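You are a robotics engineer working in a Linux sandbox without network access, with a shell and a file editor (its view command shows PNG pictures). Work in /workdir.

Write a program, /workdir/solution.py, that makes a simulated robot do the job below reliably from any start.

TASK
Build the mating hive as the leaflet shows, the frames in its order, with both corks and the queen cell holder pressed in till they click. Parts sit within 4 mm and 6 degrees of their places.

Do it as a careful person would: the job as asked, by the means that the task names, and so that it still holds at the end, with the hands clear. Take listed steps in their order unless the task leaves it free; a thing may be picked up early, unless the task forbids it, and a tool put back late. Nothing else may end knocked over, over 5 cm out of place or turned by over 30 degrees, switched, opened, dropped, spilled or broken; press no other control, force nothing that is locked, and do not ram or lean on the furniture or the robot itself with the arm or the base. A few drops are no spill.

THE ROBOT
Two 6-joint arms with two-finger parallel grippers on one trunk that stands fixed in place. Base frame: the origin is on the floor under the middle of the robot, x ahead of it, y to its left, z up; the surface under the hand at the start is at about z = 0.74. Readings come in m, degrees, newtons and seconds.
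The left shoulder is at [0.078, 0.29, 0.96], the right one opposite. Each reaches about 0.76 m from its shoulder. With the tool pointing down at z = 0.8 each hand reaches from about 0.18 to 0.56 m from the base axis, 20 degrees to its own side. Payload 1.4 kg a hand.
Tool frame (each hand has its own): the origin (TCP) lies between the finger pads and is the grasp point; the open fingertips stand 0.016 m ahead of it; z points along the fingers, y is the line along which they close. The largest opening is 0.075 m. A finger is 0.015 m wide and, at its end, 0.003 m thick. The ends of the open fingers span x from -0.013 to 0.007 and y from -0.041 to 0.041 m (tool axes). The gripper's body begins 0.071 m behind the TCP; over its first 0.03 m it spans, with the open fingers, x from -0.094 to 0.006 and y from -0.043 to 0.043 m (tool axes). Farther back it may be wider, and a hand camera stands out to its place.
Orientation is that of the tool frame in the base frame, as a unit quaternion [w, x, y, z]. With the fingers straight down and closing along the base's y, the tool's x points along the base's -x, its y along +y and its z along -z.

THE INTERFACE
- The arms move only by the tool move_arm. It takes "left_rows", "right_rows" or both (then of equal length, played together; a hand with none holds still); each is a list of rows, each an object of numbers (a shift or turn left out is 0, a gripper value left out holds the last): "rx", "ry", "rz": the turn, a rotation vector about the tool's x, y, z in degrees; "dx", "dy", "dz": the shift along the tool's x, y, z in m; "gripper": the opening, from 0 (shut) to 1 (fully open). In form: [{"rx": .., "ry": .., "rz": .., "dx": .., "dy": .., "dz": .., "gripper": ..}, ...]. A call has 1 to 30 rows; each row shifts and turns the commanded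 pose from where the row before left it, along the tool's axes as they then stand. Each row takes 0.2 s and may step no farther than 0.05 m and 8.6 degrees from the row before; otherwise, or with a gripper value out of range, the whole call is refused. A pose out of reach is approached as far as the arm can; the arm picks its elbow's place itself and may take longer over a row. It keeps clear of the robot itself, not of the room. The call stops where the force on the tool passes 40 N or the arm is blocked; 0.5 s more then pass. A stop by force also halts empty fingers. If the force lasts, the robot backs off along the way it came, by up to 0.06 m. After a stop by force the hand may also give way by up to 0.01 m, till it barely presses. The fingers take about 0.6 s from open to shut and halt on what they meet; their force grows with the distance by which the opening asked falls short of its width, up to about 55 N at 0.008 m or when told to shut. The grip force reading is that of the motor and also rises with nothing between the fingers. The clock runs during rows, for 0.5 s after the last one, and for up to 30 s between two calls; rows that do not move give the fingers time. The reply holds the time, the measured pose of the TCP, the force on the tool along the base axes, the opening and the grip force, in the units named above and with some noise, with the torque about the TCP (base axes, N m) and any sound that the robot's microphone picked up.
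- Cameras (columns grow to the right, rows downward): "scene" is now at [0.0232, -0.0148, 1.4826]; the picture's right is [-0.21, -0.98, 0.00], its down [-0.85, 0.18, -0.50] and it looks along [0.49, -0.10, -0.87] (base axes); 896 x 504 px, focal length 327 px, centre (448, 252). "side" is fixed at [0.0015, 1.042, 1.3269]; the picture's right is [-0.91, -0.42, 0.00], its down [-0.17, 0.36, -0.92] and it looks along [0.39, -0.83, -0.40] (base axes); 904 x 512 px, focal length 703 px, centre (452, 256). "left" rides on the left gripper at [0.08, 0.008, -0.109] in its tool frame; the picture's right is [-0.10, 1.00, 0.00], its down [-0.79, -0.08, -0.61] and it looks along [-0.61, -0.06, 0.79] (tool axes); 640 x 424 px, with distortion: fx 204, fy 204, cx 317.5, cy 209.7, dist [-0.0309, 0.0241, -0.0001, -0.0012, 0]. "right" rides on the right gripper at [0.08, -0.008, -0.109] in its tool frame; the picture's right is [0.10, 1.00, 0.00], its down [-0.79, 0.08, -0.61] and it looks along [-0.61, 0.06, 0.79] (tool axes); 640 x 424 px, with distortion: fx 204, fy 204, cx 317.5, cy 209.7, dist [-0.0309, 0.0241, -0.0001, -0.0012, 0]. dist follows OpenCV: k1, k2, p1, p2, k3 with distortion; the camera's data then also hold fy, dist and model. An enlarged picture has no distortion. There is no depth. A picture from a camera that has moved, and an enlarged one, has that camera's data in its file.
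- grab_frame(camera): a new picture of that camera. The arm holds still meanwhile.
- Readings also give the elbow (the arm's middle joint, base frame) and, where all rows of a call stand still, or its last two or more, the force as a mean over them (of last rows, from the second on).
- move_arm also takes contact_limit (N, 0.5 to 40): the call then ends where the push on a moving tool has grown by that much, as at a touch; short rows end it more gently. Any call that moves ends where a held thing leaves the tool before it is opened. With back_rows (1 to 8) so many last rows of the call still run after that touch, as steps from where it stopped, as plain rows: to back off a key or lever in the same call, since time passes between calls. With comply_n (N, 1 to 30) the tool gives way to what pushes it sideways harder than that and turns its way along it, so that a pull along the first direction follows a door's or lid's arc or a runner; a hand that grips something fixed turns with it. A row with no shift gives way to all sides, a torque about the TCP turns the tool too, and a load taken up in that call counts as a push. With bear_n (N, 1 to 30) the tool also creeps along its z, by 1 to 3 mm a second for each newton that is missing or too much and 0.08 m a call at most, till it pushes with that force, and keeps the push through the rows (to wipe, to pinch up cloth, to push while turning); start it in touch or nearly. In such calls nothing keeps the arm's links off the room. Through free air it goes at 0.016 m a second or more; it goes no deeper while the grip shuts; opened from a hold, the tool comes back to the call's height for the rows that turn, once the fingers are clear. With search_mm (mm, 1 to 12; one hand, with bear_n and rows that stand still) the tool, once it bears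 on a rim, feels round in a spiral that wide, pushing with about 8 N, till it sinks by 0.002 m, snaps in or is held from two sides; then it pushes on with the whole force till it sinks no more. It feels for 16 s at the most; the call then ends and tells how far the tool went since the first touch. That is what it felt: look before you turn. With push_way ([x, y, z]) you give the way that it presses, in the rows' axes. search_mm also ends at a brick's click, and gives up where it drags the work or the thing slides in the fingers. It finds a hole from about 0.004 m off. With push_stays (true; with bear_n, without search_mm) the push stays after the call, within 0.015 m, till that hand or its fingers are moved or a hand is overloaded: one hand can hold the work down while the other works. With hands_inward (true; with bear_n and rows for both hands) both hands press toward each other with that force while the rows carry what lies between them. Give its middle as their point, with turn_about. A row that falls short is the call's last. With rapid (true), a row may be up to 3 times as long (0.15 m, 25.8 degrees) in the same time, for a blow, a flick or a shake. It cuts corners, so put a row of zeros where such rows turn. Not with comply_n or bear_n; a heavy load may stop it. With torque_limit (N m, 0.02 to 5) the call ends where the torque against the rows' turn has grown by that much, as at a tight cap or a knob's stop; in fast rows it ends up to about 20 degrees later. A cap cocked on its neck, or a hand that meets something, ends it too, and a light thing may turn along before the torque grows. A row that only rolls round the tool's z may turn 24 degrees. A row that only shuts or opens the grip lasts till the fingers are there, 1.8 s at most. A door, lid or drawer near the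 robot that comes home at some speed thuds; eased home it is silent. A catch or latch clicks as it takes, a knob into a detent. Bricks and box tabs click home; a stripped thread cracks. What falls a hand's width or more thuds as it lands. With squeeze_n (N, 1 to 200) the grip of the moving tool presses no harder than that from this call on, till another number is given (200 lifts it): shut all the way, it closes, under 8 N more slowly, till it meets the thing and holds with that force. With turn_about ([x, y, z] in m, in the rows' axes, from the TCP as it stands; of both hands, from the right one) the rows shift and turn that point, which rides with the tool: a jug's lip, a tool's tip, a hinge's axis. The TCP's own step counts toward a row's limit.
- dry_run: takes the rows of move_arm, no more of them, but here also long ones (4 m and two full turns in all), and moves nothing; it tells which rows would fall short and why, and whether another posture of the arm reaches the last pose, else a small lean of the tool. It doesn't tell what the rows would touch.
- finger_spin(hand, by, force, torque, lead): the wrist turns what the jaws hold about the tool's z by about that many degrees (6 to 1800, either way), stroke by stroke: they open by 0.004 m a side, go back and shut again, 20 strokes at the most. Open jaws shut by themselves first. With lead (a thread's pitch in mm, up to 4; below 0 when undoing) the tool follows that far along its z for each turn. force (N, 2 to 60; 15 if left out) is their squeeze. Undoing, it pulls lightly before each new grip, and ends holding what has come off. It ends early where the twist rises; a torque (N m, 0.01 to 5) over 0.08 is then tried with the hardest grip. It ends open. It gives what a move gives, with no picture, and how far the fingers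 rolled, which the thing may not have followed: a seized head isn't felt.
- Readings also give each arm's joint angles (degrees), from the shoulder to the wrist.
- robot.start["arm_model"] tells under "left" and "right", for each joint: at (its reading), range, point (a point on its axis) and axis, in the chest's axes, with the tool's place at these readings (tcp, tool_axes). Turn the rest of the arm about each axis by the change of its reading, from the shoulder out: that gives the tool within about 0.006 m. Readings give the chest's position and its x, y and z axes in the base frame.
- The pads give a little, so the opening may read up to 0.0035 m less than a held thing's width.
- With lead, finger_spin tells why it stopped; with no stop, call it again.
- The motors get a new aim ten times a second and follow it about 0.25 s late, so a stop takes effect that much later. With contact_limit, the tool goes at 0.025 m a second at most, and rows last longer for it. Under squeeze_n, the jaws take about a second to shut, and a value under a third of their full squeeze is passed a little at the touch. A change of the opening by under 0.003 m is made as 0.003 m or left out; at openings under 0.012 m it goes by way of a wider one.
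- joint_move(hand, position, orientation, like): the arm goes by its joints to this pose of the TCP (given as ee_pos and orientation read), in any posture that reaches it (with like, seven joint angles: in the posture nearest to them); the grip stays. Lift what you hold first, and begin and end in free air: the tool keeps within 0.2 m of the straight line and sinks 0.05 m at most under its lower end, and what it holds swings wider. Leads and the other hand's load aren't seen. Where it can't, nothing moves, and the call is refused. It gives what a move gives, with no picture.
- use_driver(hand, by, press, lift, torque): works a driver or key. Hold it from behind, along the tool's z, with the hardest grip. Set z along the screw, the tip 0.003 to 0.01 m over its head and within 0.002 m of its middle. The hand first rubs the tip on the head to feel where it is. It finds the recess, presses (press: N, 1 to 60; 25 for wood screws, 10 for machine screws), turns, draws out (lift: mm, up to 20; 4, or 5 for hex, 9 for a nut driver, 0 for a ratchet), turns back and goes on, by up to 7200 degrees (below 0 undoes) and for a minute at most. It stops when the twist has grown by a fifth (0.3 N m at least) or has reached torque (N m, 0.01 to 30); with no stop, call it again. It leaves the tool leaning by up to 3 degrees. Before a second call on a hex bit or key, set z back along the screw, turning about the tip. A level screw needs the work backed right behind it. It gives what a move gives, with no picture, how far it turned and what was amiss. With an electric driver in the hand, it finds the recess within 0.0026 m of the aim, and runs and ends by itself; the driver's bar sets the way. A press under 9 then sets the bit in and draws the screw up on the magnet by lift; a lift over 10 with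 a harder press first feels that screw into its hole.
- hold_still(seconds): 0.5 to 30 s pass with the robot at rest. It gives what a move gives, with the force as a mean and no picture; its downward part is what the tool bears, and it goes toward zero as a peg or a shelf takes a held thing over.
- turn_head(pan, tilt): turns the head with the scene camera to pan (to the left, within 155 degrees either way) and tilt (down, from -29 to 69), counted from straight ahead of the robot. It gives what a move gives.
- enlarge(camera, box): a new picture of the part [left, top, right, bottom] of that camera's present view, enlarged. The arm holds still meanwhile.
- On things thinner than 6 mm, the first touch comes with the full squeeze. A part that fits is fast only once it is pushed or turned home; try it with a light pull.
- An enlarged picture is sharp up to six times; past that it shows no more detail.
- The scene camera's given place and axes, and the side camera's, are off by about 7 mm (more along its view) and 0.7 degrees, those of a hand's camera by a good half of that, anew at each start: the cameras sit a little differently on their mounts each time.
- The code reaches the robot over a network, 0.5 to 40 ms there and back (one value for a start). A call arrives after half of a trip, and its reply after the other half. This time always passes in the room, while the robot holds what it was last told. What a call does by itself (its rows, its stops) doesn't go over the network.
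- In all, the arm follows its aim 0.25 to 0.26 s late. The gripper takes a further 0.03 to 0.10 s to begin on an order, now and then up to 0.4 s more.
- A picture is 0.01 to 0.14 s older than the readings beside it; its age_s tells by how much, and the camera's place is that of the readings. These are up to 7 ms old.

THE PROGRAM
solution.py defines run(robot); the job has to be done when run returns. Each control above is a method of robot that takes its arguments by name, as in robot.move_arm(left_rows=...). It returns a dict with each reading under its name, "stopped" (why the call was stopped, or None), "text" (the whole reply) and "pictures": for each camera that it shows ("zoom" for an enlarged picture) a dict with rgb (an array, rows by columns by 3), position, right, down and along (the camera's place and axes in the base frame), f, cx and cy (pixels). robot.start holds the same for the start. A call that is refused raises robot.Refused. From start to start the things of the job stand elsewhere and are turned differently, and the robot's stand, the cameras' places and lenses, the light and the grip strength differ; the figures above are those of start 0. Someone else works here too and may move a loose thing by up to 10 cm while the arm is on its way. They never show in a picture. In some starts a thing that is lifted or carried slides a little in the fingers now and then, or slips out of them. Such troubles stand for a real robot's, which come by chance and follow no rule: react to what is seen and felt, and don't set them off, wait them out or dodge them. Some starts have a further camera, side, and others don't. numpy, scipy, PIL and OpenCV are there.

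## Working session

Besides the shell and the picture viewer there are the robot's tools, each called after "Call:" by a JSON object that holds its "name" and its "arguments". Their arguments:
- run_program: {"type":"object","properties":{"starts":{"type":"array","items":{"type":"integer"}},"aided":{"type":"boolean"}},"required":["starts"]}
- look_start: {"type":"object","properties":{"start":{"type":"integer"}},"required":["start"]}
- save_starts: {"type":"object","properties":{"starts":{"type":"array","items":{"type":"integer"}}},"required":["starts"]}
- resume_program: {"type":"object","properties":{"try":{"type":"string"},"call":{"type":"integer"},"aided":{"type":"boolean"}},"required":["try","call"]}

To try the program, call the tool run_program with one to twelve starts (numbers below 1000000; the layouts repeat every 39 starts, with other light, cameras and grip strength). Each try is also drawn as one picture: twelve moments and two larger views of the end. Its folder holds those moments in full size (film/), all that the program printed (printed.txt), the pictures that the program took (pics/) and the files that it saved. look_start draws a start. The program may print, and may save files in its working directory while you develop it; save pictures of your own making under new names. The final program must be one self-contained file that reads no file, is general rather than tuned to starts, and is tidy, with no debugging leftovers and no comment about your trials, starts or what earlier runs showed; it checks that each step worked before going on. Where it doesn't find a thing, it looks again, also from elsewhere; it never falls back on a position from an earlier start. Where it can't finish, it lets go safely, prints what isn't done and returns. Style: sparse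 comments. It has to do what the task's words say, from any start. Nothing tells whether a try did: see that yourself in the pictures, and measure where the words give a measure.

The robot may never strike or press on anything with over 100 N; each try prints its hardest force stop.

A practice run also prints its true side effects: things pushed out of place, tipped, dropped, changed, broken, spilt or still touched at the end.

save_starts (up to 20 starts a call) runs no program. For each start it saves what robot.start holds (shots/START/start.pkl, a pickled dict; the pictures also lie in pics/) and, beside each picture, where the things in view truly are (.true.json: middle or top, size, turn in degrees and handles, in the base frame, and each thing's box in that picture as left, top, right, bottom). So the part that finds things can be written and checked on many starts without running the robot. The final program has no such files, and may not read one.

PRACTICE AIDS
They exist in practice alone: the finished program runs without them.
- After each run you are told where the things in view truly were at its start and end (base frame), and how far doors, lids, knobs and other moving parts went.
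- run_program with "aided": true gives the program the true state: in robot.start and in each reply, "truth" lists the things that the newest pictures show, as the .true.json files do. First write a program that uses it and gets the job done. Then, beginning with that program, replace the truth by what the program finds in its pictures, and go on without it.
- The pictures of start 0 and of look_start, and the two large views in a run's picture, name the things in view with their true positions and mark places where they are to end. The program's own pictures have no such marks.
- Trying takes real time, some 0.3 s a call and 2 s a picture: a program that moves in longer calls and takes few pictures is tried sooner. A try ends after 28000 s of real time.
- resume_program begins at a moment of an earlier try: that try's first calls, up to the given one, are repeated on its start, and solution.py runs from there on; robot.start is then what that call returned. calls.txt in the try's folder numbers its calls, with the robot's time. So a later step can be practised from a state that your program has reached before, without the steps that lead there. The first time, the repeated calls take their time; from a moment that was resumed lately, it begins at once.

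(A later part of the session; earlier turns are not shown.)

Call:
{"name": "run_program", "arguments": {"starts": [20,21,22,23,24,25,26,27,28,29,30,31], "aided": true}}

```text
start 20: the program ran to its end; ended at 3055 s after 1593 calls; force stops 0; side effects: none; picture: runs/019_start20/film.png
truly, at the start (base frame, m): side wall middle [0.52, 0.115, 0.794], turned -83.0 degrees; side wall middle [0.568, 0.122, 0.794], turned -83.0 degrees; entrance wall middle [0.475, 0.047, 0.794], turned -83.0 degrees; entrance slide middle [0.269, -0.368, 0.744], turned -5.0 degrees; vent wall middle [0.459, 0.17, 0.794], turned -83.0 degrees; vent slide middle [0.359, -0.369, 0.744], turned -65.0 degrees; frame feeder middle [0.314, 0.067, 0.792], turned -94.0 degrees; honey frame middle [0.321, 0.174, 0.792], turned -94.0 degrees; dark comb frame middle [0.309, -0.005, 0.792], turned -94.0 degrees; dark comb frame middle [0.325, 0.246, 0.792], turned -94.0 degrees; dark comb frame middle [0.316, 0.102, 0.792], turned -94.0 degrees; honey frame middle [0.311, 0.031, 0.792], turned -94.0 degrees; wax sheet frame middle [0.323, 0.21, 0.792], turned -94.0 degrees; dummy board middle [0.318, 0.138, 0.792], turned -94.0 degrees; crown board middle [0.324, -0.592, 0.753], turned -97.0 degrees; hive roof middle [0.63, -0.588, 0.776], turned 176.0 degrees
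truly, at the end (base frame, m): side wall middle [0.548, -0.189, 0.81], turned -90.0 degrees; side wall middle [0.433, -0.189, 0.81], turned -90.0 degrees; entrance wall middle [0.491, -0.318, 0.81], turned 0.0 degrees; entrance slide middle [0.49, -0.331, 0.794], turned 0.0 degrees; vent wall middle [0.49, -0.062, 0.81], turned -180.0 degrees; vent slide middle [0.489, -0.049, 0.794], turned -180.0 degrees; frame feeder middle [0.492, -0.091, 0.816], turned -90.0 degrees; honey frame middle [0.492, -0.232, 0.816], turned -90.0 degrees; dark comb frame middle [0.492, -0.147, 0.816], turned -90.0 degrees; dark comb frame middle [0.492, -0.204, 0.816], turned 90.0 degrees; dark comb frame middle [0.491, -0.175, 0.816], turned -90.0 degrees; honey frame middle [0.491, -0.119, 0.816], turned -90.0 degrees; wax sheet frame middle [0.492, -0.259, 0.816], turned 90.0 degrees; dummy board middle [0.492, -0.288, 0.816], turned -90.0 degrees; crown board middle [0.492, -0.191, 0.869], turned -90.0 degrees; hive roof middle [0.49, -0.189, 0.894], turned -91.0 degrees

start 21: the program ran to its end; ended at 1840 s after 814 calls; force stops 0; side effects: none; picture: runs/019_start21/film.png
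truly, at the start (base frame, m): side wall middle [0.481, -0.004, 0.794], turned -86.0 degrees; side wall middle [0.529, -0.001, 0.794], turned -86.0 degrees; entrance wall middle [0.431, -0.07, 0.794], turned -86.0 degrees; entrance slide middle [0.318, -0.454, 0.744], turned -13.0 degrees; vent wall middle [0.423, 0.054, 0.794], turned -86.0 degrees; vent slide middle [0.226, -0.25, 0.747], turned -138.0 degrees; frame feeder middle [0.298, 0.009, 0.792], turned -93.0 degrees; honey frame middle [0.305, 0.117, 0.792], turned -93.0 degrees; dark comb frame middle [0.294, -0.063, 0.792], turned -93.0 degrees; dark comb frame middle [0.309, 0.189, 0.792], turned -93.0 degrees; dark comb frame middle [0.3, 0.045, 0.792], turned -93.0 degrees; honey frame middle [0.296, -0.027, 0.792], turned -93.0 degrees; wax sheet frame middle [0.307, 0.153, 0.792], turned -93.0 degrees; dummy board middle [0.302, 0.081, 0.792], turned -93.0 degrees; crown board middle [0.293, -0.677, 0.753], turned -80.0 degrees; hive roof middle [0.578, -0.686, 0.776], turned -5.0 degrees
truly, at the end (base frame, m): side wall middle [0.501, -0.29, 0.81], turned -90.0 degrees; side wall middle [0.387, -0.29, 0.81], turned -90.0 degrees; entrance wall middle [0.443, -0.418, 0.81], turned 0.0 degrees; entrance slide middle [0.444, -0.431, 0.794], turned 0.0 degrees; vent wall middle [0.444, -0.161, 0.81], turned -180.0 degrees; vent slide middle [0.444, -0.148, 0.794], turned -180.0 degrees; frame feeder middle [0.443, -0.192, 0.816], turned -90.0 degrees; honey frame middle [0.444, -0.332, 0.816], turned -90.0 degrees; dark comb frame middle [0.444, -0.247, 0.816], turned -90.0 degrees; dark comb frame middle [0.444, -0.304, 0.816], turned -90.0 degrees; dark comb frame middle [0.443, -0.276,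 0.816], turned -90.0 degrees; honey frame middle [0.445, -0.219, 0.816], turned -90.0 degrees; wax sheet frame middle [0.444, -0.36, 0.816], turned -90.0 degrees; dummy board middle [0.445, -0.388, 0.816], turned -90.0 degrees; crown board middle [0.445, -0.291, 0.869], turned -90.0 degrees; hive roof middle [0.444, -0.29, 0.894], turned 90.0 degrees

start 22: the program ran to its end; ended at 1679 s after 794 calls; force stops 0; side effects: none; picture: runs/019_start22/film.png
truly, at the start (base frame, m): side wall middle [0.471, 0.085, 0.794], turned -89.0 degrees; side wall middle [0.519, 0.086, 0.794], turned -89.0 degrees; entrance wall middle [0.419, 0.023, 0.794], turned -89.0 degrees; entrance slide middle [0.233, -0.208, 0.744], turned -115.0 degrees; vent wall middle [0.417, 0.147, 0.794], turned -89.0 degrees; vent slide middle [0.226, -0.289, 0.744], turned 173.0 degrees; frame feeder middle [0.299, 0.034, 0.792], turned -85.0 degrees; honey frame middle [0.291, 0.141, 0.792], turned -85.0 degrees; dark comb frame middle [0.305, -0.038, 0.792], turned -85.0 degrees; dark comb frame middle [0.285, 0.213, 0.792], turned -85.0 degrees; dark comb frame middle [0.296, 0.07, 0.792], turned -85.0 degrees; honey frame middle [0.302, -0.002, 0.792], turned -85.0 degrees; wax sheet frame middle [0.288, 0.177, 0.792], turned -85.0 degrees; dummy board middle [0.293, 0.106, 0.792], turned -85.0 degrees; crown board middle [0.276, -0.562, 0.753], turned -89.0 degrees; hive roof middle [0.505, -0.622, 0.776], turned -98.0 degrees
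truly, at the end (base frame, m): side wall middle [0.502, -0.238, 0.81], turned -90.0 degrees; side wall middle [0.387, -0.238, 0.81], turned -90.0 degrees; entrance wall middle [0.444, -0.369, 0.81], turned 0.0 degrees; entrance slide middle [0.444, -0.382, 0.794], turned 0.0 degrees; vent wall middle [0.444, -0.111, 0.81], turned 180.0 degrees; vent slide middle [0.444, -0.098, 0.794], turned 180.0 degrees; frame feeder middle [0.444, -0.141, 0.816], turned -90.0 degrees; honey frame middle [0.445, -0.281, 0.816], turned -90.0 degrees; dark comb frame middle [0.446, -0.196, 0.816], turned -90.0 degrees; dark comb frame middle [0.443, -0.253, 0.816], turned 90.0 degrees; dark comb frame middle [0.444, -0.224, 0.816], turned -90.0 degrees; honey frame middle [0.446, -0.168, 0.816], turned -90.0 degrees; wax sheet frame middle [0.444, -0.308, 0.816], turned -90.0 degrees; dummy board middle [0.446, -0.336, 0.816], turned -90.0 degrees; crown board middle [0.446, -0.239, 0.869], turned -90.0 degrees; hive roof middle [0.446, -0.239, 0.894], turned 90.0 degrees

start 23: the program ran to its end; ended at 1853 s after 810 calls; force stops 0; side effects: none; picture: runs/019_start23/film.png
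truly, at the start (base frame, m): side wall middle [0.52, 0.258, 0.794], turned -92.0 degrees; side wall middle [0.568, 0.256, 0.794], turned -92.0 degrees; entrance wall middle [0.465, 0.198, 0.794], turned -92.0 degrees; entrance slide middle [0.224, -0.186, 0.744], turned 14.0 degrees; vent wall middle [0.469, 0.322, 0.794], turned -92.0 degrees; vent slide middle [0.392, -0.142, 0.751], turned 0.0 degrees; frame feeder middle [0.352, 0.165, 0.792], turned -91.0 degrees; honey frame middle [0.355, 0.273, 0.792], turned -91.0 degrees; dark comb frame middle [0.351, 0.093, 0.792], turned -91.0 degrees; dark comb frame middle [0.356, 0.345, 0.792], turned -91.0 degrees; dark comb frame middle [0.353, 0.201, 0.792], turned -91.0 degrees; honey frame middle [0.351, 0.129, 0.792], turned -91.0 degrees; wax sheet frame middle [0.355, 0.309, 0.792], turned -91.0 degrees; dummy board middle [0.354, 0.237, 0.792], turned -91.0 degrees; crown board middle [0.314, -0.382, 0.753], turned -86.0 degrees; hive roof middle [0.644, -0.452, 0.776], turned -88.0 degrees
truly, at the end (base frame, m): side wall middle [0.437, -0.088, 0.81], turned -90.0 degrees; side wall middle [0.552, -0.089, 0.81], turned -90.0 degrees; entrance wall middle [0.494, -0.217, 0.81], turned 0.0 degrees; entrance slide middle [0.493, -0.23, 0.794], turned 0.0 degrees; vent wall middle [0.494, 0.039, 0.81], turned -180.0 degrees; vent slide middle [0.494, 0.052, 0.794], turned -180.0 degrees; frame feeder middle [0.495, 0.009, 0.816], turned -91.0 degrees; honey frame middle [0.494, -0.13, 0.816], turned 89.0 degrees; dark comb frame middle [0.494, -0.047, 0.816], turned -91.0 degrees; dark comb frame middle [0.495, -0.102, 0.816], turned -90.0 degrees; dark comb frame middle [0.494, -0.074, 0.816], turned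 -91.0 degrees; honey frame middle [0.496, -0.018, 0.816], turned -90.0 degrees; wax sheet frame middle [0.496, -0.158, 0.816], turned 89.0 degrees; dummy board middle [0.494, -0.186, 0.816], turned -90.0 degrees; crown board middle [0.493, -0.088, 0.869], turned -90.0 degrees; hive roof middle [0.494, -0.087, 0.894], turned 90.0 degrees

start 24: the program ran to its end; ended at 3060 s after 1577 calls; force stops 0; side effects: none; picture: runs/019_start24/film.png
truly, at the start (base frame, m): side wall middle [0.501, 0.112, 0.794], turned -83.0 degrees; side wall middle [0.549, 0.118, 0.794], turned -83.0 degrees; entrance wall middle [0.456, 0.044, 0.794], turned -83.0 degrees; entrance slide middle [0.593, -0.301, 0.744], turned -27.0 degrees; vent wall middle [0.441, 0.167, 0.794], turned -83.0 degrees; vent slide middle [0.321, -0.379, 0.744], turned 42.0 degrees; frame feeder middle [0.313, 0.306, 0.78], turned 95.0 degrees; honey frame middle [0.258, 0.171, 0.792], turned -85.0 degrees; dark comb frame middle [0.272, -0.008, 0.792], turned -85.0 degrees; dark comb frame middle [0.252, 0.243, 0.792], turned -85.0 degrees; dark comb frame middle [0.264, 0.099, 0.792], turned -85.0 degrees; honey frame middle [0.269, 0.028, 0.792], turned -85.0 degrees; wax sheet frame middle [0.255, 0.207, 0.792], turned -85.0 degrees; dummy board middle [0.261, 0.135, 0.792], turned -85.0 degrees; crown board middle [0.275, -0.602, 0.753], turned 81.0 degrees; hive roof middle [0.55, -0.542, 0.776], turned -173.0 degrees
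truly, at the end (base frame, m): side wall middle [0.498, -0.189, 0.81], turned -90.0 degrees; side wall middle [0.384, -0.188, 0.81], turned -90.0 degrees; entrance wall middle [0.441, -0.318, 0.81], turned 0.0 degrees; entrance slide middle [0.441, -0.331, 0.794], turned 0.0 degrees; vent wall middle [0.441, -0.061, 0.81], turned 180.0 degrees; vent slide middle [0.441, -0.048, 0.794], turned 180.0 degrees; frame feeder middle [0.442, -0.09, 0.816], turned 90.0 degrees; honey frame middle [0.44, -0.23, 0.816], turned -90.0 degrees; dark comb frame middle [0.441, -0.145, 0.816], turned -91.0 degrees; dark comb frame middle [0.441, -0.203, 0.816], turned 89.0 degrees; dark comb frame middle [0.44, -0.174, 0.816], turned -91.0 degrees; honey frame middle [0.442, -0.118, 0.816], turned -90.0 degrees; wax sheet frame middle [0.442, -0.259, 0.816], turned -91.0 degrees; dummy board middle [0.44, -0.286, 0.816], turned -91.0 degrees; crown board middle [0.442, -0.19, 0.869], turned 90.0 degrees; hive roof middle [0.441, -0.19, 0.894], turned -91.0 degrees

start 25: the program ran to its end; ended at 2386 s after 1009 calls; force stops 0; side effects: none; picture: runs/019_start25/film.png
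truly, at the start (base frame, m): side wall middle [0.56, 0.095, 0.794], turned -95.0 degrees; side wall middle [0.608, 0.091, 0.794], turned -95.0 degrees; entrance wall middle [0.501, 0.039, 0.794], turned -95.0 degrees; entrance slide middle [0.326, -0.274, 0.747], turned 108.0 degrees; vent wall middle [0.513, 0.162, 0.794], turned -95.0 degrees; vent slide middle [0.368, -0.374, 0.744], turned 10.0 degrees; frame feeder middle [0.317, 0.058, 0.792], turned -96.0 degrees; honey frame middle [0.329, 0.166, 0.792], turned -96.0 degrees; dark comb frame middle [0.31, -0.013, 0.792], turned -96.0 degrees; dark comb frame middle [0.336, 0.237, 0.792], turned -96.0 degrees; dark comb frame middle [0.321, 0.094, 0.792], turned -96.0 degrees; honey frame middle [0.314, 0.022, 0.792], turned -96.0 degrees; wax sheet frame middle [0.333, 0.201, 0.792], turned -96.0 degrees; dummy board middle [0.325, 0.13, 0.792], turned -96.0 degrees; crown board middle [0.337, -0.6, 0.753], turned -90.0 degrees; hive roof middle [0.5, -0.661, 0.776], turned -91.0 degrees
truly, at the end (base frame, m): side wall middle [0.545, -0.24, 0.81], turned -91.0 degrees; side wall middle [0.431, -0.238, 0.81], turned -91.0 degrees; entrance wall middle [0.487, -0.368, 0.81], turned -1.0 degrees; entrance slide middle [0.486, -0.381, 0.794], turned -1.0 degrees; vent wall middle [0.489, -0.111, 0.81], turned 180.0 degrees; vent slide middle [0.489, -0.098, 0.794], turned 180.0 degrees; frame feeder middle [0.49, -0.14, 0.816], turned -91.0 degrees; honey frame middle [0.489, -0.281, 0.816], turned -91.0 degrees; dark comb frame middle [0.488, -0.197, 0.816], turned -91.0 degrees; dark comb frame middle [0.488, -0.253, 0.816], turned -91.0 degrees; dark comb frame middle [0.489, -0.225, 0.816], turned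 -91.0 degrees; honey frame middle [0.488, -0.169, 0.816], turned -91.0 degrees; wax sheet frame middle [0.487, -0.309, 0.816], turned 89.0 degrees; dummy board middle [0.488, -0.337, 0.816], turned -91.0 degrees; crown board middle [0.489, -0.241, 0.869], turned -91.0 degrees; hive roof middle [0.517, -0.551, 0.776], turned 31.0 degrees
FAILED Snag(Snag('the roof has slid in the fingers'))

start 26: the program ran to its end; ended at 1900 s after 849 calls; force stops 0; side effects: none; picture: runs/019_start26/film.png
truly, at the start (base frame, m): side wall middle [0.495, 0.105, 0.794], turned -97.0 degrees; side wall middle [0.543, 0.099, 0.794], turned -97.0 degrees; entrance wall middle [0.434, 0.05, 0.794], turned -97.0 degrees; entrance slide middle [0.197, -0.106, 0.744], turned 24.0 degrees; vent wall middle [0.45, 0.173, 0.794], turned -97.0 degrees; vent slide middle [0.566, -0.24, 0.744], turned -18.0 degrees; frame feeder middle [0.294, 0.1, 0.792], turned -92.0 degrees; honey frame middle [0.298, 0.208, 0.792], turned -92.0 degrees; dark comb frame middle [0.291, 0.028, 0.792], turned -92.0 degrees; dark comb frame middle [0.3, 0.28, 0.792], turned -92.0 degrees; dark comb frame middle [0.295, 0.136, 0.792], turned -92.0 degrees; honey frame middle [0.293, 0.064, 0.792], turned -92.0 degrees; wax sheet frame middle [0.299, 0.244, 0.792], turned -92.0 degrees; dummy board middle [0.297, 0.172, 0.792], turned -92.0 degrees; crown board middle [0.301, -0.546, 0.753], turned 97.0 degrees; hive roof middle [0.595, -0.535, 0.776], turned 161.0 degrees
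truly, at the end (base frame, m): side wall middle [0.385, -0.194, 0.81], turned -89.0 degrees; side wall middle [0.499, -0.192, 0.81], turned -89.0 degrees; entrance wall middle [0.442, -0.32, 0.81], turned 0.0 degrees; entrance slide middle [0.442, -0.333, 0.795], turned 0.0 degrees; vent wall middle [0.441, -0.064, 0.81], turned -179.0 degrees; vent slide middle [0.441, -0.051, 0.794], turned -179.0 degrees; frame feeder middle [0.441, -0.095, 0.816], turned -89.0 degrees; honey frame middle [0.442, -0.235, 0.816], turned -89.0 degrees; dark comb frame middle [0.441, -0.151, 0.816], turned -89.0 degrees; dark comb frame middle [0.442, -0.207, 0.816], turned 91.0 degrees; dark comb frame middle [0.443, -0.179, 0.816], turned -89.0 degrees; honey frame middle [0.44, -0.124, 0.816], turned -89.0 degrees; wax sheet frame middle [0.443, -0.263, 0.816], turned 91.0 degrees; dummy board middle [0.444, -0.29, 0.816], turned -89.0 degrees; crown board middle [0.443, -0.193, 0.869], turned 90.0 degrees; hive roof middle [0.442, -0.194, 0.894], turned -90.0 degrees

start 27: the program ran to its end; ended at 2098 s after 896 calls; force stops 0; side effects: none; picture: runs/019_start27/film.png
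truly, at the start (base frame, m): side wall middle [0.554, 0.17, 0.794], turned -87.0 degrees; side wall middle [0.602, 0.173, 0.794], turned -87.0 degrees; entrance wall middle [0.504, 0.105, 0.794], turned -87.0 degrees; entrance slide middle [0.344, -0.136, 0.749], turned 79.0 degrees; vent wall middle [0.497, 0.229, 0.794], turned -87.0 degrees; vent slide middle [0.254, -0.15, 0.744], turned 101.0 degrees; frame feeder middle [0.317, 0.1, 0.792], turned -92.0 degrees; honey frame middle [0.32, 0.208, 0.792], turned -92.0 degrees; dark comb frame middle [0.316, 0.028, 0.792], turned -92.0 degrees; dark comb frame middle [0.322, 0.28, 0.792], turned -92.0 degrees; dark comb frame middle [0.318, 0.136, 0.792], turned -92.0 degrees; honey frame middle [0.316, 0.064, 0.792], turned -92.0 degrees; wax sheet frame middle [0.321, 0.244, 0.792], turned -92.0 degrees; dummy board middle [0.319, 0.172, 0.792], turned -92.0 degrees; crown board middle [0.319, -0.477, 0.753], turned -85.0 degrees; hive roof middle [0.528, -0.508, 0.776], turned -95.0 degrees
truly, at the end (base frame, m): side wall middle [0.548, -0.14, 0.81], turned -90.0 degrees; side wall middle [0.433, -0.139, 0.81], turned -90.0 degrees; entrance wall middle [0.489, -0.268, 0.81], turned 0.0 degrees; entrance slide middle [0.489, -0.281, 0.794], turned 0.0 degrees; vent wall middle [0.49, -0.011, 0.81], turned 180.0 degrees; vent slide middle [0.489, 0.002, 0.794], turned 180.0 degrees; frame feeder middle [0.491, -0.041, 0.816], turned -90.0 degrees; honey frame middle [0.489, -0.182, 0.816], turned -90.0 degrees; dark comb frame middle [0.49, -0.098, 0.816], turned -90.0 degrees; dark comb frame middle [0.489, -0.154, 0.816], turned 90.0 degrees; dark comb frame middle [0.491, -0.125, 0.816], turned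 -90.0 degrees; honey frame middle [0.491, -0.069, 0.816], turned -90.0 degrees; wax sheet frame middle [0.49, -0.209, 0.816], turned -90.0 degrees; dummy board middle [0.491, -0.238, 0.816], turned -90.0 degrees; crown board middle [0.491, -0.14, 0.869], turned -90.0 degrees; hive roof middle [0.492, -0.138, 0.894], turned 90.0 degrees

start 28: the program ran to its end; ended at 2012 s after 871 calls; force stops 0; side effects: none; picture: runs/019_start28/film.png
truly, at the start (base frame, m): side wall middle [0.488, 0.083, 0.794], turned -104.0 degrees; side wall middle [0.534, 0.071, 0.794], turned -104.0 degrees; entrance wall middle [0.42, 0.036, 0.794], turned -104.0 degrees; entrance slide middle [0.3, -0.205, 0.749], turned -90.0 degrees; vent wall middle [0.451, 0.156, 0.794], turned -104.0 degrees; vent slide middle [0.213, -0.385, 0.744], turned 6.0 degrees; frame feeder middle [0.341, -0.178, 0.78], turned -177.0 degrees; honey frame middle [0.283, 0.15, 0.792], turned -90.0 degrees; dark comb frame middle [0.284, -0.03, 0.792], turned -90.0 degrees; dark comb frame middle [0.282, 0.222, 0.792], turned -90.0 degrees; dark comb frame middle [0.283, 0.078, 0.792], turned -90.0 degrees; honey frame middle [0.284, 0.006, 0.792], turned -90.0 degrees; wax sheet frame middle [0.283, 0.186, 0.792], turned -90.0 degrees; dummy board middle [0.283, 0.114, 0.792], turned -90.0 degrees; crown board middle [0.271, -0.59, 0.753], turned 79.0 degrees; hive roof middle [0.564, -0.597, 0.776], turned 161.0 degrees
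truly, at the end (base frame, m): side wall middle [0.385, -0.238, 0.81], turned -90.0 degrees; side wall middle [0.5, -0.239, 0.81], turned -90.0 degrees; entrance wall middle [0.442, -0.368, 0.81], turned 0.0 degrees; entrance slide middle [0.443, -0.381, 0.794], turned 0.0 degrees; vent wall middle [0.442, -0.111, 0.81], turned 180.0 degrees; vent slide middle [0.443, -0.098, 0.794], turned 180.0 degrees; frame feeder middle [0.442, -0.141, 0.816], turned -91.0 degrees; honey frame middle [0.442, -0.281, 0.816], turned -90.0 degrees; dark comb frame middle [0.444, -0.197, 0.816], turned -91.0 degrees; dark comb frame middle [0.442, -0.253, 0.816], turned -90.0 degrees; dark comb frame middle [0.442, -0.224, 0.816], turned -90.0 degrees; honey frame middle [0.443, -0.168, 0.816], turned -90.0 degrees; wax sheet frame middle [0.442, -0.308, 0.816], turned 90.0 degrees; dummy board middle [0.442, -0.337, 0.816], turned -90.0 degrees; crown board middle [0.443, -0.241, 0.869], turned 90.0 degrees; hive roof middle [0.442, -0.238, 0.894], turned -91.0 degrees

start 29: the program ran to its end; ended at 2078 s after 933 calls; force stops 0; side effects: none; picture: runs/019_start29/film.png
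truly, at the start (base frame, m): side wall middle [0.606, 0.26, 0.794], turned -95.0 degrees; side wall middle [0.654, 0.256, 0.794], turned -95.0 degrees; entrance wall middle [0.547, 0.203, 0.794], turned -95.0 degrees; entrance slide middle [0.306, -0.149, 0.744], turned -3.0 degrees; vent wall middle [0.558, 0.326, 0.794], turned -95.0 degrees; vent slide middle [0.295, -0.232, 0.744], turned 10.0 degrees; frame feeder middle [0.366, 0.185, 0.792], turned -88.0 degrees; honey frame middle [0.362, 0.293, 0.792], turned -88.0 degrees; dark comb frame middle [0.368, 0.113, 0.792], turned -88.0 degrees; dark comb frame middle [0.36, 0.365, 0.792], turned -88.0 degrees; dark comb frame middle [0.364, 0.221, 0.792], turned -88.0 degrees; honey frame middle [0.367, 0.149, 0.792], turned -88.0 degrees; wax sheet frame middle [0.361, 0.329, 0.792], turned -88.0 degrees; dummy board middle [0.363, 0.257, 0.792], turned -88.0 degrees; crown board middle [0.36, -0.427, 0.753], turned -93.0 degrees; hive roof middle [0.676, -0.441, 0.776], turned 163.0 degrees
truly, at the end (base frame, m): side wall middle [0.598, -0.09, 0.81], turned 90.0 degrees; side wall middle [0.484, -0.089, 0.81], turned -90.0 degrees; entrance wall middle [0.54, -0.218, 0.81], turned 0.0 degrees; entrance slide middle [0.54, -0.231, 0.794], turned 0.0 degrees; vent wall middle [0.541, 0.039, 0.81], turned 180.0 degrees; vent slide middle [0.54, 0.052, 0.794], turned 180.0 degrees; frame feeder middle [0.543, 0.009, 0.816], turned -90.0 degrees; honey frame middle [0.542, -0.131, 0.816], turned 90.0 degrees; dark comb frame middle [0.542, -0.047, 0.816], turned -91.0 degrees; dark comb frame middle [0.542, -0.104, 0.816], turned -91.0 degrees; dark comb frame middle [0.542, -0.076, 0.816], turned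 -90.0 degrees; honey frame middle [0.542, -0.02, 0.816], turned -91.0 degrees; wax sheet frame middle [0.542, -0.159, 0.816], turned 90.0 degrees; dummy board middle [0.542, -0.187, 0.816], turned 89.0 degrees; crown board middle [0.542, -0.09, 0.869], turned -90.0 degrees; hive roof middle [0.54, -0.089, 0.894], turned -91.0 degrees

start 30: the program ran to its end; ended at 2580 s after 1230 calls; force stops 0; side effects: none; picture: runs/019_start30/film.png
truly, at the start (base frame, m): side wall middle [0.586, 0.108, 0.794], turned -80.0 degrees; side wall middle [0.634, 0.116, 0.794], turned -80.0 degrees; entrance wall middle [0.544, 0.038, 0.794], turned -80.0 degrees; entrance slide middle [0.333, -0.325, 0.747], turned -72.0 degrees; vent wall middle [0.523, 0.16, 0.794], turned -80.0 degrees; vent slide middle [0.417, -0.161, 0.748], turned 38.0 degrees; frame feeder middle [0.309, -0.18, 0.78], turned -167.0 degrees; honey frame middle [0.385, 0.215, 0.792], turned -95.0 degrees; dark comb frame middle [0.371, 0.036, 0.792], turned -95.0 degrees; dark comb frame middle [0.391, 0.287, 0.792], turned -95.0 degrees; dark comb frame middle [0.379, 0.144, 0.792], turned -95.0 degrees; honey frame middle [0.374, 0.072, 0.792], turned -95.0 degrees; wax sheet frame middle [0.388, 0.251, 0.792], turned -95.0 degrees; dummy board middle [0.382, 0.18, 0.792], turned -95.0 degrees; crown board middle [0.389, -0.52, 0.753], turned -98.0 degrees; hive roof middle [0.593, -0.563, 0.776], turned -96.0 degrees
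truly, at the end (base frame, m): side wall middle [0.6, -0.189, 0.81], turned -90.0 degrees; side wall middle [0.486, -0.188, 0.81], turned -90.0 degrees; entrance wall middle [0.544, -0.318, 0.81], turned 0.0 degrees; entrance slide middle [0.543, -0.331, 0.795], turned 0.0 degrees; vent wall middle [0.543, -0.061, 0.81], turned -180.0 degrees; vent slide middle [0.543, -0.048, 0.794], turned -180.0 degrees; frame feeder middle [0.544, -0.091, 0.816], turned 90.0 degrees; honey frame middle [0.545, -0.23, 0.816], turned -90.0 degrees; dark comb frame middle [0.545, -0.146, 0.816], turned -90.0 degrees; dark comb frame middle [0.545, -0.202, 0.816], turned 90.0 degrees; dark comb frame middle [0.544, -0.174, 0.816], turned -90.0 degrees; honey frame middle [0.545, -0.118, 0.816], turned -90.0 degrees; wax sheet frame middle [0.544, -0.258, 0.816], turned 90.0 degrees; dummy board middle [0.543, -0.286, 0.816], turned 90.0 degrees; crown board middle [0.545, -0.188, 0.869], turned -90.0 degrees; hive roof middle [0.543, -0.188, 0.894], turned 90.0 degrees

start 31: the program ran to its end; ended at 3779 s after 1879 calls; force stops 4, the hardest at 40 N; side effects: hive roof is still touched; picture: runs/019_start31/film.png
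truly, at the start (base frame, m): side wall middle [0.644, 0.236, 0.794], turned -85.0 degrees; side wall middle [0.692, 0.24, 0.794], turned -85.0 degrees; entrance wall middle [0.595, 0.17, 0.794], turned -85.0 degrees; entrance slide middle [0.421, -0.261, 0.744], turned -90.0 degrees; vent wall middle [0.585, 0.293, 0.794], turned -85.0 degrees; vent slide middle [0.46, -0.05, 0.751], turned 140.0 degrees; frame feeder middle [0.423, 0.216, 0.792], turned -99.0 degrees; honey frame middle [0.44, 0.323, 0.792], turned -99.0 degrees; dark comb frame middle [0.412, 0.145, 0.792], turned -99.0 degrees; dark comb frame middle [0.451, 0.394, 0.792], turned -99.0 degrees; dark comb frame middle [0.429, 0.252, 0.792], turned -99.0 degrees; honey frame middle [0.418, 0.181, 0.792], turned -99.0 degrees; wax sheet frame middle [0.446, 0.358, 0.792], turned -99.0 degrees; dummy board middle [0.434, 0.287, 0.792], turned -99.0 degrees; crown board middle [0.475, -0.441, 0.753], turned -93.0 degrees; hive roof middle [0.673, -0.511, 0.776], turned -91.0 degrees
truly, at the end (base frame, m): side wall middle [0.609, -0.087, 0.81], turned 92.0 degrees; side wall middle [0.494, -0.092, 0.81], turned -88.0 degrees; entrance wall middle [0.555, -0.217, 0.81], turned 2.0 degrees; entrance slide middle [0.555, -0.23, 0.794], turned 2.0 degrees; vent wall middle [0.548, 0.04, 0.81], turned -178.0 degrees; vent slide middle [0.547, 0.054, 0.794], turned -178.0 degrees; frame feeder middle [0.549, 0.009, 0.816], turned -88.0 degrees; honey frame middle [0.554, -0.131, 0.816], turned -88.0 degrees; dark comb frame middle [0.55, -0.047, 0.816], turned -88.0 degrees; dark comb frame middle [0.554, -0.104, 0.816], turned -88.0 degrees; dark comb frame middle [0.551, -0.075, 0.816], turned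 -88.0 degrees; honey frame middle [0.551, -0.02, 0.816], turned -88.0 degrees; wax sheet frame middle [0.553, -0.16, 0.816], turned -88.0 degrees; dummy board middle [0.555, -0.187, 0.816], turned 92.0 degrees; crown board middle [0.553, -0.088, 0.869], turned -88.0 degrees; hive roof middle [0.555, -0.092, 0.913], turned 91.0 degrees
FAILED TimeoutError()
```

```bash
cd /workdir; for s in 20 21 22 23 24 25 26 27 28 29 30 31; do echo "== $s: $(grep -c SNAG runs/019_start$s/log.txt) snags; clicks $(grep -cE 'snap' runs/019_start$s/log.txt); thud $(grep -ciE 'thud' runs/019_start$s/log.txt); $(grep END runs/019_start$s/log.txt | cut -c1-40)"; grep -E 'SNAG|STOPPED|SKIPPED|DEBUGERR|thud' runs/019_start$s/log.txt | cut -c1-150; done; ls runs/019_start20 | grep -v '^l0\|^l1' | head -50
```

```text
== 20: 4 snags; clicks 3; thud 0; 1593 END real 4391s [('roof', array([ 48
  63 SNAG the holder is not where it was ['free', 'set_aside', 'fetch', 'close_on', 'see_part']
 972 SNAG the holder does not come within reach ['_run_module_as_main', '_run_code', '<module>', 'run', 'step']
1229 SNAG the holder does not come within reach ['_run_module_as_main', '_run_code', '<module>', 'run', 'step']
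1496 SNAG the holder does not come within reach ['_run_module_as_main', '_run_code', '<module>', 'run', 'step']
== 21: 1 snags; clicks 3; thud 0;  814 END real 2876s [('roof', array([ 43
 749 SNAG the roof does not sit at its place ['run', 'step', 'advance', 'insert', 'confirm']
== 22: 0 snags; clicks 3; thud 0;  794 END real 2632s [('roof', array([ 45
== 23: 3 snags; clicks 3; thud 0;  810 END real 2838s [('hive', array([490
 135 SNAG the entrance wall has slid in the fingers ['run', 'step', 'advance', 'set_down', 'see_load']
 191 SNAG the vent slide has slid in the fingers ['run', 'step', 'advance', 'hand_over', 'see_load']
 315 SNAG the honey frame has slid in the fingers ['step', 'advance', 'insert', 'see', 'see_load']
== 24: 5 snags; clicks 3; thud 0; 1577 END real 4389s [('roof', array([ 44
 188 SNAG the vent wall does not go in ['<module>', 'run', 'step', 'advance', 'insert']
 196 SNAG the vent wall has slid in the fingers ['step', 'advance', 'insert', 'see', 'see_load']
1025 SNAG the holder does not come within reach ['_run_module_as_main', '_run_code', '<module>', 'run', 'step']
1261 SNAG the holder does not come within reach ['_run_module_as_main', '_run_code', '<module>', 'run', 'step']
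1493 SNAG the holder does not come within reach ['_run_module_as_main', '_run_code', '<module>', 'run', 'step']
== 25: 9 snags; clicks 3; thud 0; 1009 END real 3961s [('roof', array([ 51
 765 SNAG the roof does not sit at its place ['run', 'step', 'advance', 'insert', 'confirm']
 805 SNAG the roof has slid in the fingers ['step', 'advance', 'insert', 'see', 'see_load']
 829 SNAG the roof does not sit at its place ['run', 'step', 'advance', 'insert', 'confirm']
 875 SNAG the roof does not go in ['<module>', 'run', 'step', 'advance', 'insert']
 908 SNAG the roof does not go in ['<module>', 'run', 'step', 'advance', 'insert']
 941 SNAG the roof does not go in ['<module>', 'run', 'step', 'advance', 'insert']
 970 SNAG the roof does not go in ['<module>', 'run', 'step', 'advance', 'insert']
 999 SNAG the roof has slid in the fingers ['step', 'advance', 'insert', 'see', 'see_load']
 999 SNAG the roof has slid in the fingers ['_run_module_as_main', '_run_code', '<module>', 'run']
== 26: 2 snags; clicks 3; thud 0;  849 END real 2835s [('roof', array([ 43
  43 SNAG the fingers have no sound hold of the entrance slide ['sort_out', '<genexpr>', 'free', 'set_aside', 'fetch']
  63 STOPPED stopped in row 2 (right hand): the held thing left the tool; the commanded pose is now the measured one
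  63 SNAG stopped in row 2 (right hand): the held thing left the tool; the commanded pose is now the measured one ['set_aside', 'fetch', 'close_on', '
== 27: 2 snags; clicks 3; thud 0;  896 END real 3031s [('roof', array([ 48
  36 SNAG the cork is not where it was ['<genexpr>', 'free', 'set_aside', 'sight', 'see_part']
 868 SNAG the roof has slid in the fingers ['step', 'advance', 'insert', 'see', 'see_load']
== 28: 3 snags; clicks 3; thud 0;  871 END real 2952s [('roof', array([ 43
 290 SNAG the entrance wall has slid in the fingers ['run', 'step', 'advance', 'pick', 'see_load']
 456 STOPPED stopped in row 8 (right hand): the held thing left the tool; the commanded pose is now the measured one
 456 SNAG stopped in row 8 (right hand): the held thing left the tool; the commanded pose is now the measured one ['step', 'advance', 'pick', 'glide',
 574 STOPPED stopped in row 5 (right hand): the held thing left the tool; the commanded pose is now the measured one
 574 SNAG stopped in row 5 (right hand): the held thing left the tool; the commanded pose is now the measured one ['step', 'advance', 'pick', 'glide',
== 29: 2 snags; clicks 3; thud 0;  933 END real 3083s [('roof', array([550
 667 SNAG the cork is not where it was ['run', 'step', 'advance', 'sight', 'see_part']
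 908 SNAG the roof does not go in ['<module>', 'run', 'step', 'advance', 'insert']
== 30: 2 snags; clicks 3; thud 0; 1230 END real 3703s [('roof', array([ 54
  48 SNAG the fingers have no sound hold of the vent slide ['sort_out', '<genexpr>', 'free', 'set_aside', 'fetch']
1080 SNAG the holder does not come within reach ['_run_module_as_main', '_run_code', '<module>', 'run', 'step']
== 31: 15 snags; clicks 3; thud 0; 1879 END real 5614s [('hive', array([ 55
 222 SNAG the vent wall has slid in the fingers ['run', 'step', 'advance', 'pick', 'see_load']
 340 SNAG the vent slide has slid in the fingers ['run', 'step', 'advance', 'hand_over', 'see_load']
 717 STOPPED stopped in row 5 (left hand): the held thing left the tool; the commanded pose is now the measured one
 717 SNAG stopped in row 5 (left hand): the held thing left the tool; the commanded pose is now the measured one ['step', 'advance', 'pick', 'glide', 
 809 SNAG the right arm falls short ['advance', 'park', 'go', 'follow', 'play']
 837 STOPPED stopped in row 6 (left hand): the force on the tool passed its limit at 40 N (the readings are from after the stop); the commanded pose i
 837 SNAG stopped in row 6 (left hand): the force on the tool passed its limit at 40 N (the readings are from after the stop); the commanded pose is n
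 841 STOPPED stopped in row 3 (left hand): the force on the tool passed its limit at 40 N (the readings are from after the stop); the commanded pose i
 841 SNAG stopped in row 3 (left hand): the force on the tool passed its limit at 40 N (the readings are from after the stop); the commanded pose is n
 844 STOPPED stopped in row 16 (left hand): the force on the tool passed its limit at 40 N (the readings are from after the stop); the commanded pose 
 844 SNAG stopped in row 16 (left hand): the force on the tool passed its limit at 40 N (the readings are from after the stop); the commanded pose is 
 850 STOPPED stopped in row 3 (left hand): the force on the tool passed its limit at 40 N (the readings are from after the stop); the commanded pose i
 850 SNAG stopped in row 3 (left hand): the force on the tool passed its limit at 40 N (the readings are from after the stop); the commanded pose is n
 878 SNAG the cork does not go in ['<module>', 'run', 'step', 'advance', 'insert']
 910 SNAG the left arm falls short ['advance', 'park', 'go', 'follow', 'play']
1204 SNAG the holder does not come within reach ['_run_module_as_main', '_run_code', '<module>', 'run', 'step']
1454 SNAG the holder does not come within reach ['_run_module_as_main', '_run_code', '<module>', 'run', 'step']
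1727 SNAG the holder does not come within reach ['_run_module_as_main', '_run_code', '<module>', 'run', 'step']
1838 SNAG the roof has slid in the fingers ['step', 'advance', 'insert', 'see', 'see_load']
1861 SNAG the roof has slid in the fingers ['step', 'advance', 'insert', 'see', 'see_load']
calls.txt
ck_-1.pkl
ck_00.pkl
ck_01.pkl
ck_02.pkl
ck_03.pkl
ck_04.pkl
ck_05.pkl
ck_06.pkl
ck_07.pkl
ck_08.pkl
ck_09.pkl
ck_10.pkl
ck_100.pkl
ck_11.pkl
ck_12.pkl
ck_13.pkl
ck_14.pkl
ck_15.pkl
ck_16.pkl
ck_17.pkl
ck_18.pkl
film
film.png
log.txt
pics
printed.txt
r0074.jpg
r0983.jpg
r1240.jpg
r1507.jpg
s0013.jpg
s0039.jpg
s0045.jpg
s0051.jpg
s0057.jpg
s0074.jpg
s0077.jpg
s0099.jpg
s0983.jpg
s1240.jpg
s1507.jpg
solution.py
```

```bash
cd /workdir; for s in 20 24 30 31; do echo == $s; awk '/STEP 17/{f=1} /STEP 18/{f=0} f' runs/019_start$s/log.txt | grep -E 'PLAN|NOTE|STEP|INSERTED' | sed -E 's/ +/ /g; s/\[ /[/g; s/-0\. /0 /g; s/\. / /g; s/array//g' | cut -c1-130 | awk 'NR<=14{print} {l[NR]=$0} END{print "..."; for(i=NR-5;i<=NR;i++)print l[i]}'; done
```

```text
== 20
 732 STEP 17 holder real 2584s clock 1732
 732 PLAN holder right set down 11.1 [3.9 0 7.5] y z [-1 0 0.3] S [260.6 -180.5 750.6] 0.8s
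 747 NOTE set_down right 
 755 PLAN holder left set down 9.3 [3.9 0 7.5] y z [-1 0 0.3] S [484.2 295.4 750.6] 1.0s
 770 NOTE set_down left 
 779 PLAN holder left set down 9.1 [4 0 8.5] y z [-1 0 -0.] S [437.4 292.9 750.6] 0.9s
 792 NOTE set_down left 
 800 PLAN holder left set down 9.5 [4 0 8.5] y z [-1 0 -0.] S [476.4 273 750.6] 0.8s
 813 NOTE set_down left 
 821 PLAN holder left set down 9.1 [4 0 8.5] y z [-1 0 -0.] S [386.2 301.3 750.6] 0.8s
 834 NOTE set_down left 
 842 PLAN holder left set down 9.1 [4 0 8.5] y z [-1 0 -0.] S [481.2 312.2 750.6] 0.7s
 854 NOTE set_down left 
 862 PLAN holder left set down 9.1 [4 0 8.5] y z [-1 0 -0.] S [259.6 322.9 750.6] 0.9s
...
1476 PLAN holder left set down 12.4 [3.5 0 10.5] y z [-0.9 0 -0.5] S [386.6 291.1 750.6] 0.7s
1488 NOTE set_down left 
1507 NOTE search [] missing []
1507 PLAN holder left place 15.8 [4.6 2.7 9.9] y z [-0.8 -0.5 -0.3] S [489.9 -192.1 861.9] 0.8s
1545 INSERTED 
1545 NOTE press holder [490.4 -191.9 858.9]
== 24
 782 STEP 17 holder real 2772s clock 1831
 782 PLAN holder left set down 8.8 [3.9 0 9.5] y z [-1 0 -0.3] S [349.4 242 750.6] 0.6s
 798 NOTE set_down left 
 808 PLAN holder left set down 8.8 [4 0 8.5] y z [-1 0 -0.] S [420 247.2 750.6] 0.6s
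 819 NOTE set_down left 
 827 PLAN holder left set down 8.8 [4 0 8.5] y z [-1 0 -0.] S [445.3 279.8 750.6] 0.9s
 838 NOTE set_down left 
 846 PLAN holder left set down 8.5 [0.5 0 8.6] y z [-1 0 -0.3] S [378.6 236 750.6] 1.0s
 859 NOTE set_down left 
 867 PLAN holder left set down 8.8 [4 0 8.5] y z [-1 0 -0.] S [354.5 313.2 750.6] 0.8s
 877 NOTE set_down left 
 885 PLAN holder left set down 8.8 [4 0 8.5] y z [-1 0 -0.] S [410 243 750.6] 0.7s
 897 NOTE set_down left 
 905 PLAN holder left set down 8.8 [4 0 8.5] y z [-1 0 -0.] S [449.8 284.3 750.6] 1.0s
...
1475 PLAN holder left set down 12.7 [3.5 0 10.5] y z [-0.9 0 -0.5] S [477.9 254.2 750.6] 0.9s
1485 NOTE set_down left 
1504 NOTE search [] missing []
1504 PLAN holder left place 14.3 [3.5 0 10.5] y z [-0.9 0 -0.5] S [441.8 -195.7 862.4] 0.8s
1530 INSERTED 
1530 NOTE press holder [441.4 -196.1 860.1]
== 30
 835 STEP 17 holder real 2810s clock 1904
 835 PLAN holder right set down 18.8 [4 0 8.5] y z [-1 0 -0.] S [316.3 -59.6 750.6] 0.5s
 848 NOTE set_down right 
 857 PLAN holder right set down 9.1 [4 0 8.5] y z [-1 0 -0.] S [313.1 -197 750.6] 0.8s
 867 NOTE set_down right 
 875 PLAN holder right set down 9.1 [3.9 0 9.5] y z [-1 0 -0.3] S [330.1 -244.9 750.6] 1.2s
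 889 NOTE set_down right 
 897 PLAN holder right set down 9.3 [0.5 0 8.6] y z [-1 0 -0.3] S [311 -153.8 750.6] 1.0s
 908 NOTE set_down right 
 916 PLAN holder right set down 9.1 [4 0 8.5] y z [-1 0 -0.] S [310.3 -179.6 750.6] 1.2s
 930 NOTE set_down right 
 938 PLAN holder right set down 9.1 [4 0 8.5] y z [-1 0 -0.] S [312.1 -160.9 750.6] 1.3s
 950 NOTE set_down right 
 958 PLAN holder right set down 9.5 [3.9 0 9.5] y z [-1 0 -0.3] S [318.7 -129.3 750.6] 1.4s
...
1125 NOTE set_down right 
1134 PLAN holder left set down 9.9 [3.5 0 10.5] y z [-0.9 0 -0.5] S [313.9 -191.7 750.6] 1.1s
1152 NOTE set_down left 
1160 PLAN holder right place 11.1 [3.5 0 10.5] y z [-0.9 0 -0.5] S [543.8 -192.1 860.7] 1.2s
1188 INSERTED 
1188 NOTE press holder [546.6 -192.8 858.6]
== 31
 950 STEP 17 holder real 3325s clock 2173
 950 PLAN holder right set down 8.5 [4 0 8.5] y z [-1 0 -0.] S [425.9 -281.3 750.6] 0.9s
 966 NOTE set_down right 
 974 PLAN holder right set down 9.0 [3.5 0 10.5] y z [-0.9 0 -0.5] S [367.9 -112.7 750.6] 1.2s
 985 NOTE set_down right 
 993 PLAN holder left set down 8.1 [0.5 0 8.6] y z [-1 0 -0.3] S [363.6 -2.8 750.6] 1.0s
1011 NOTE set_down left 
1019 PLAN holder left set down 8.8 [3.9 0 9.5] y z [-1 0 -0.3] S [370.2 67.3 750.6] 1.2s
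1034 NOTE set_down left 
1042 PLAN holder left set down 8.8 [4 0 8.5] y z [-1 0 -0.] S [367 -21.2 750.6] 1.0s
1054 NOTE set_down left 
1062 PLAN holder left set down 8.4 [4 0 8.5] y z [-1 0 -0.] S [380.4 -33.1 750.6] 1.4s
1074 NOTE set_down left 
1082 PLAN holder left set down 8.4 [4 0 8.5] y z [-1 0 -0.] S [383.6 62.6 750.6] 1.2s
...
1738 NOTE search [] missing []
1738 PLAN holder right set down 10.5 [2.8 0 11.3] y z [-0.7 0 -0.7] S [362.2 -161.3 750.6] 1.4s
1749 NOTE set_down right 
1757 PLAN holder right place 7.2 [2.8 0 13.3] y z [-0.5 0 -0.9] S [556.6 -89.3 861.3] 1.7s
1786 INSERTED 
1786 NOTE press holder [557.7 -89.9 857.4]
```

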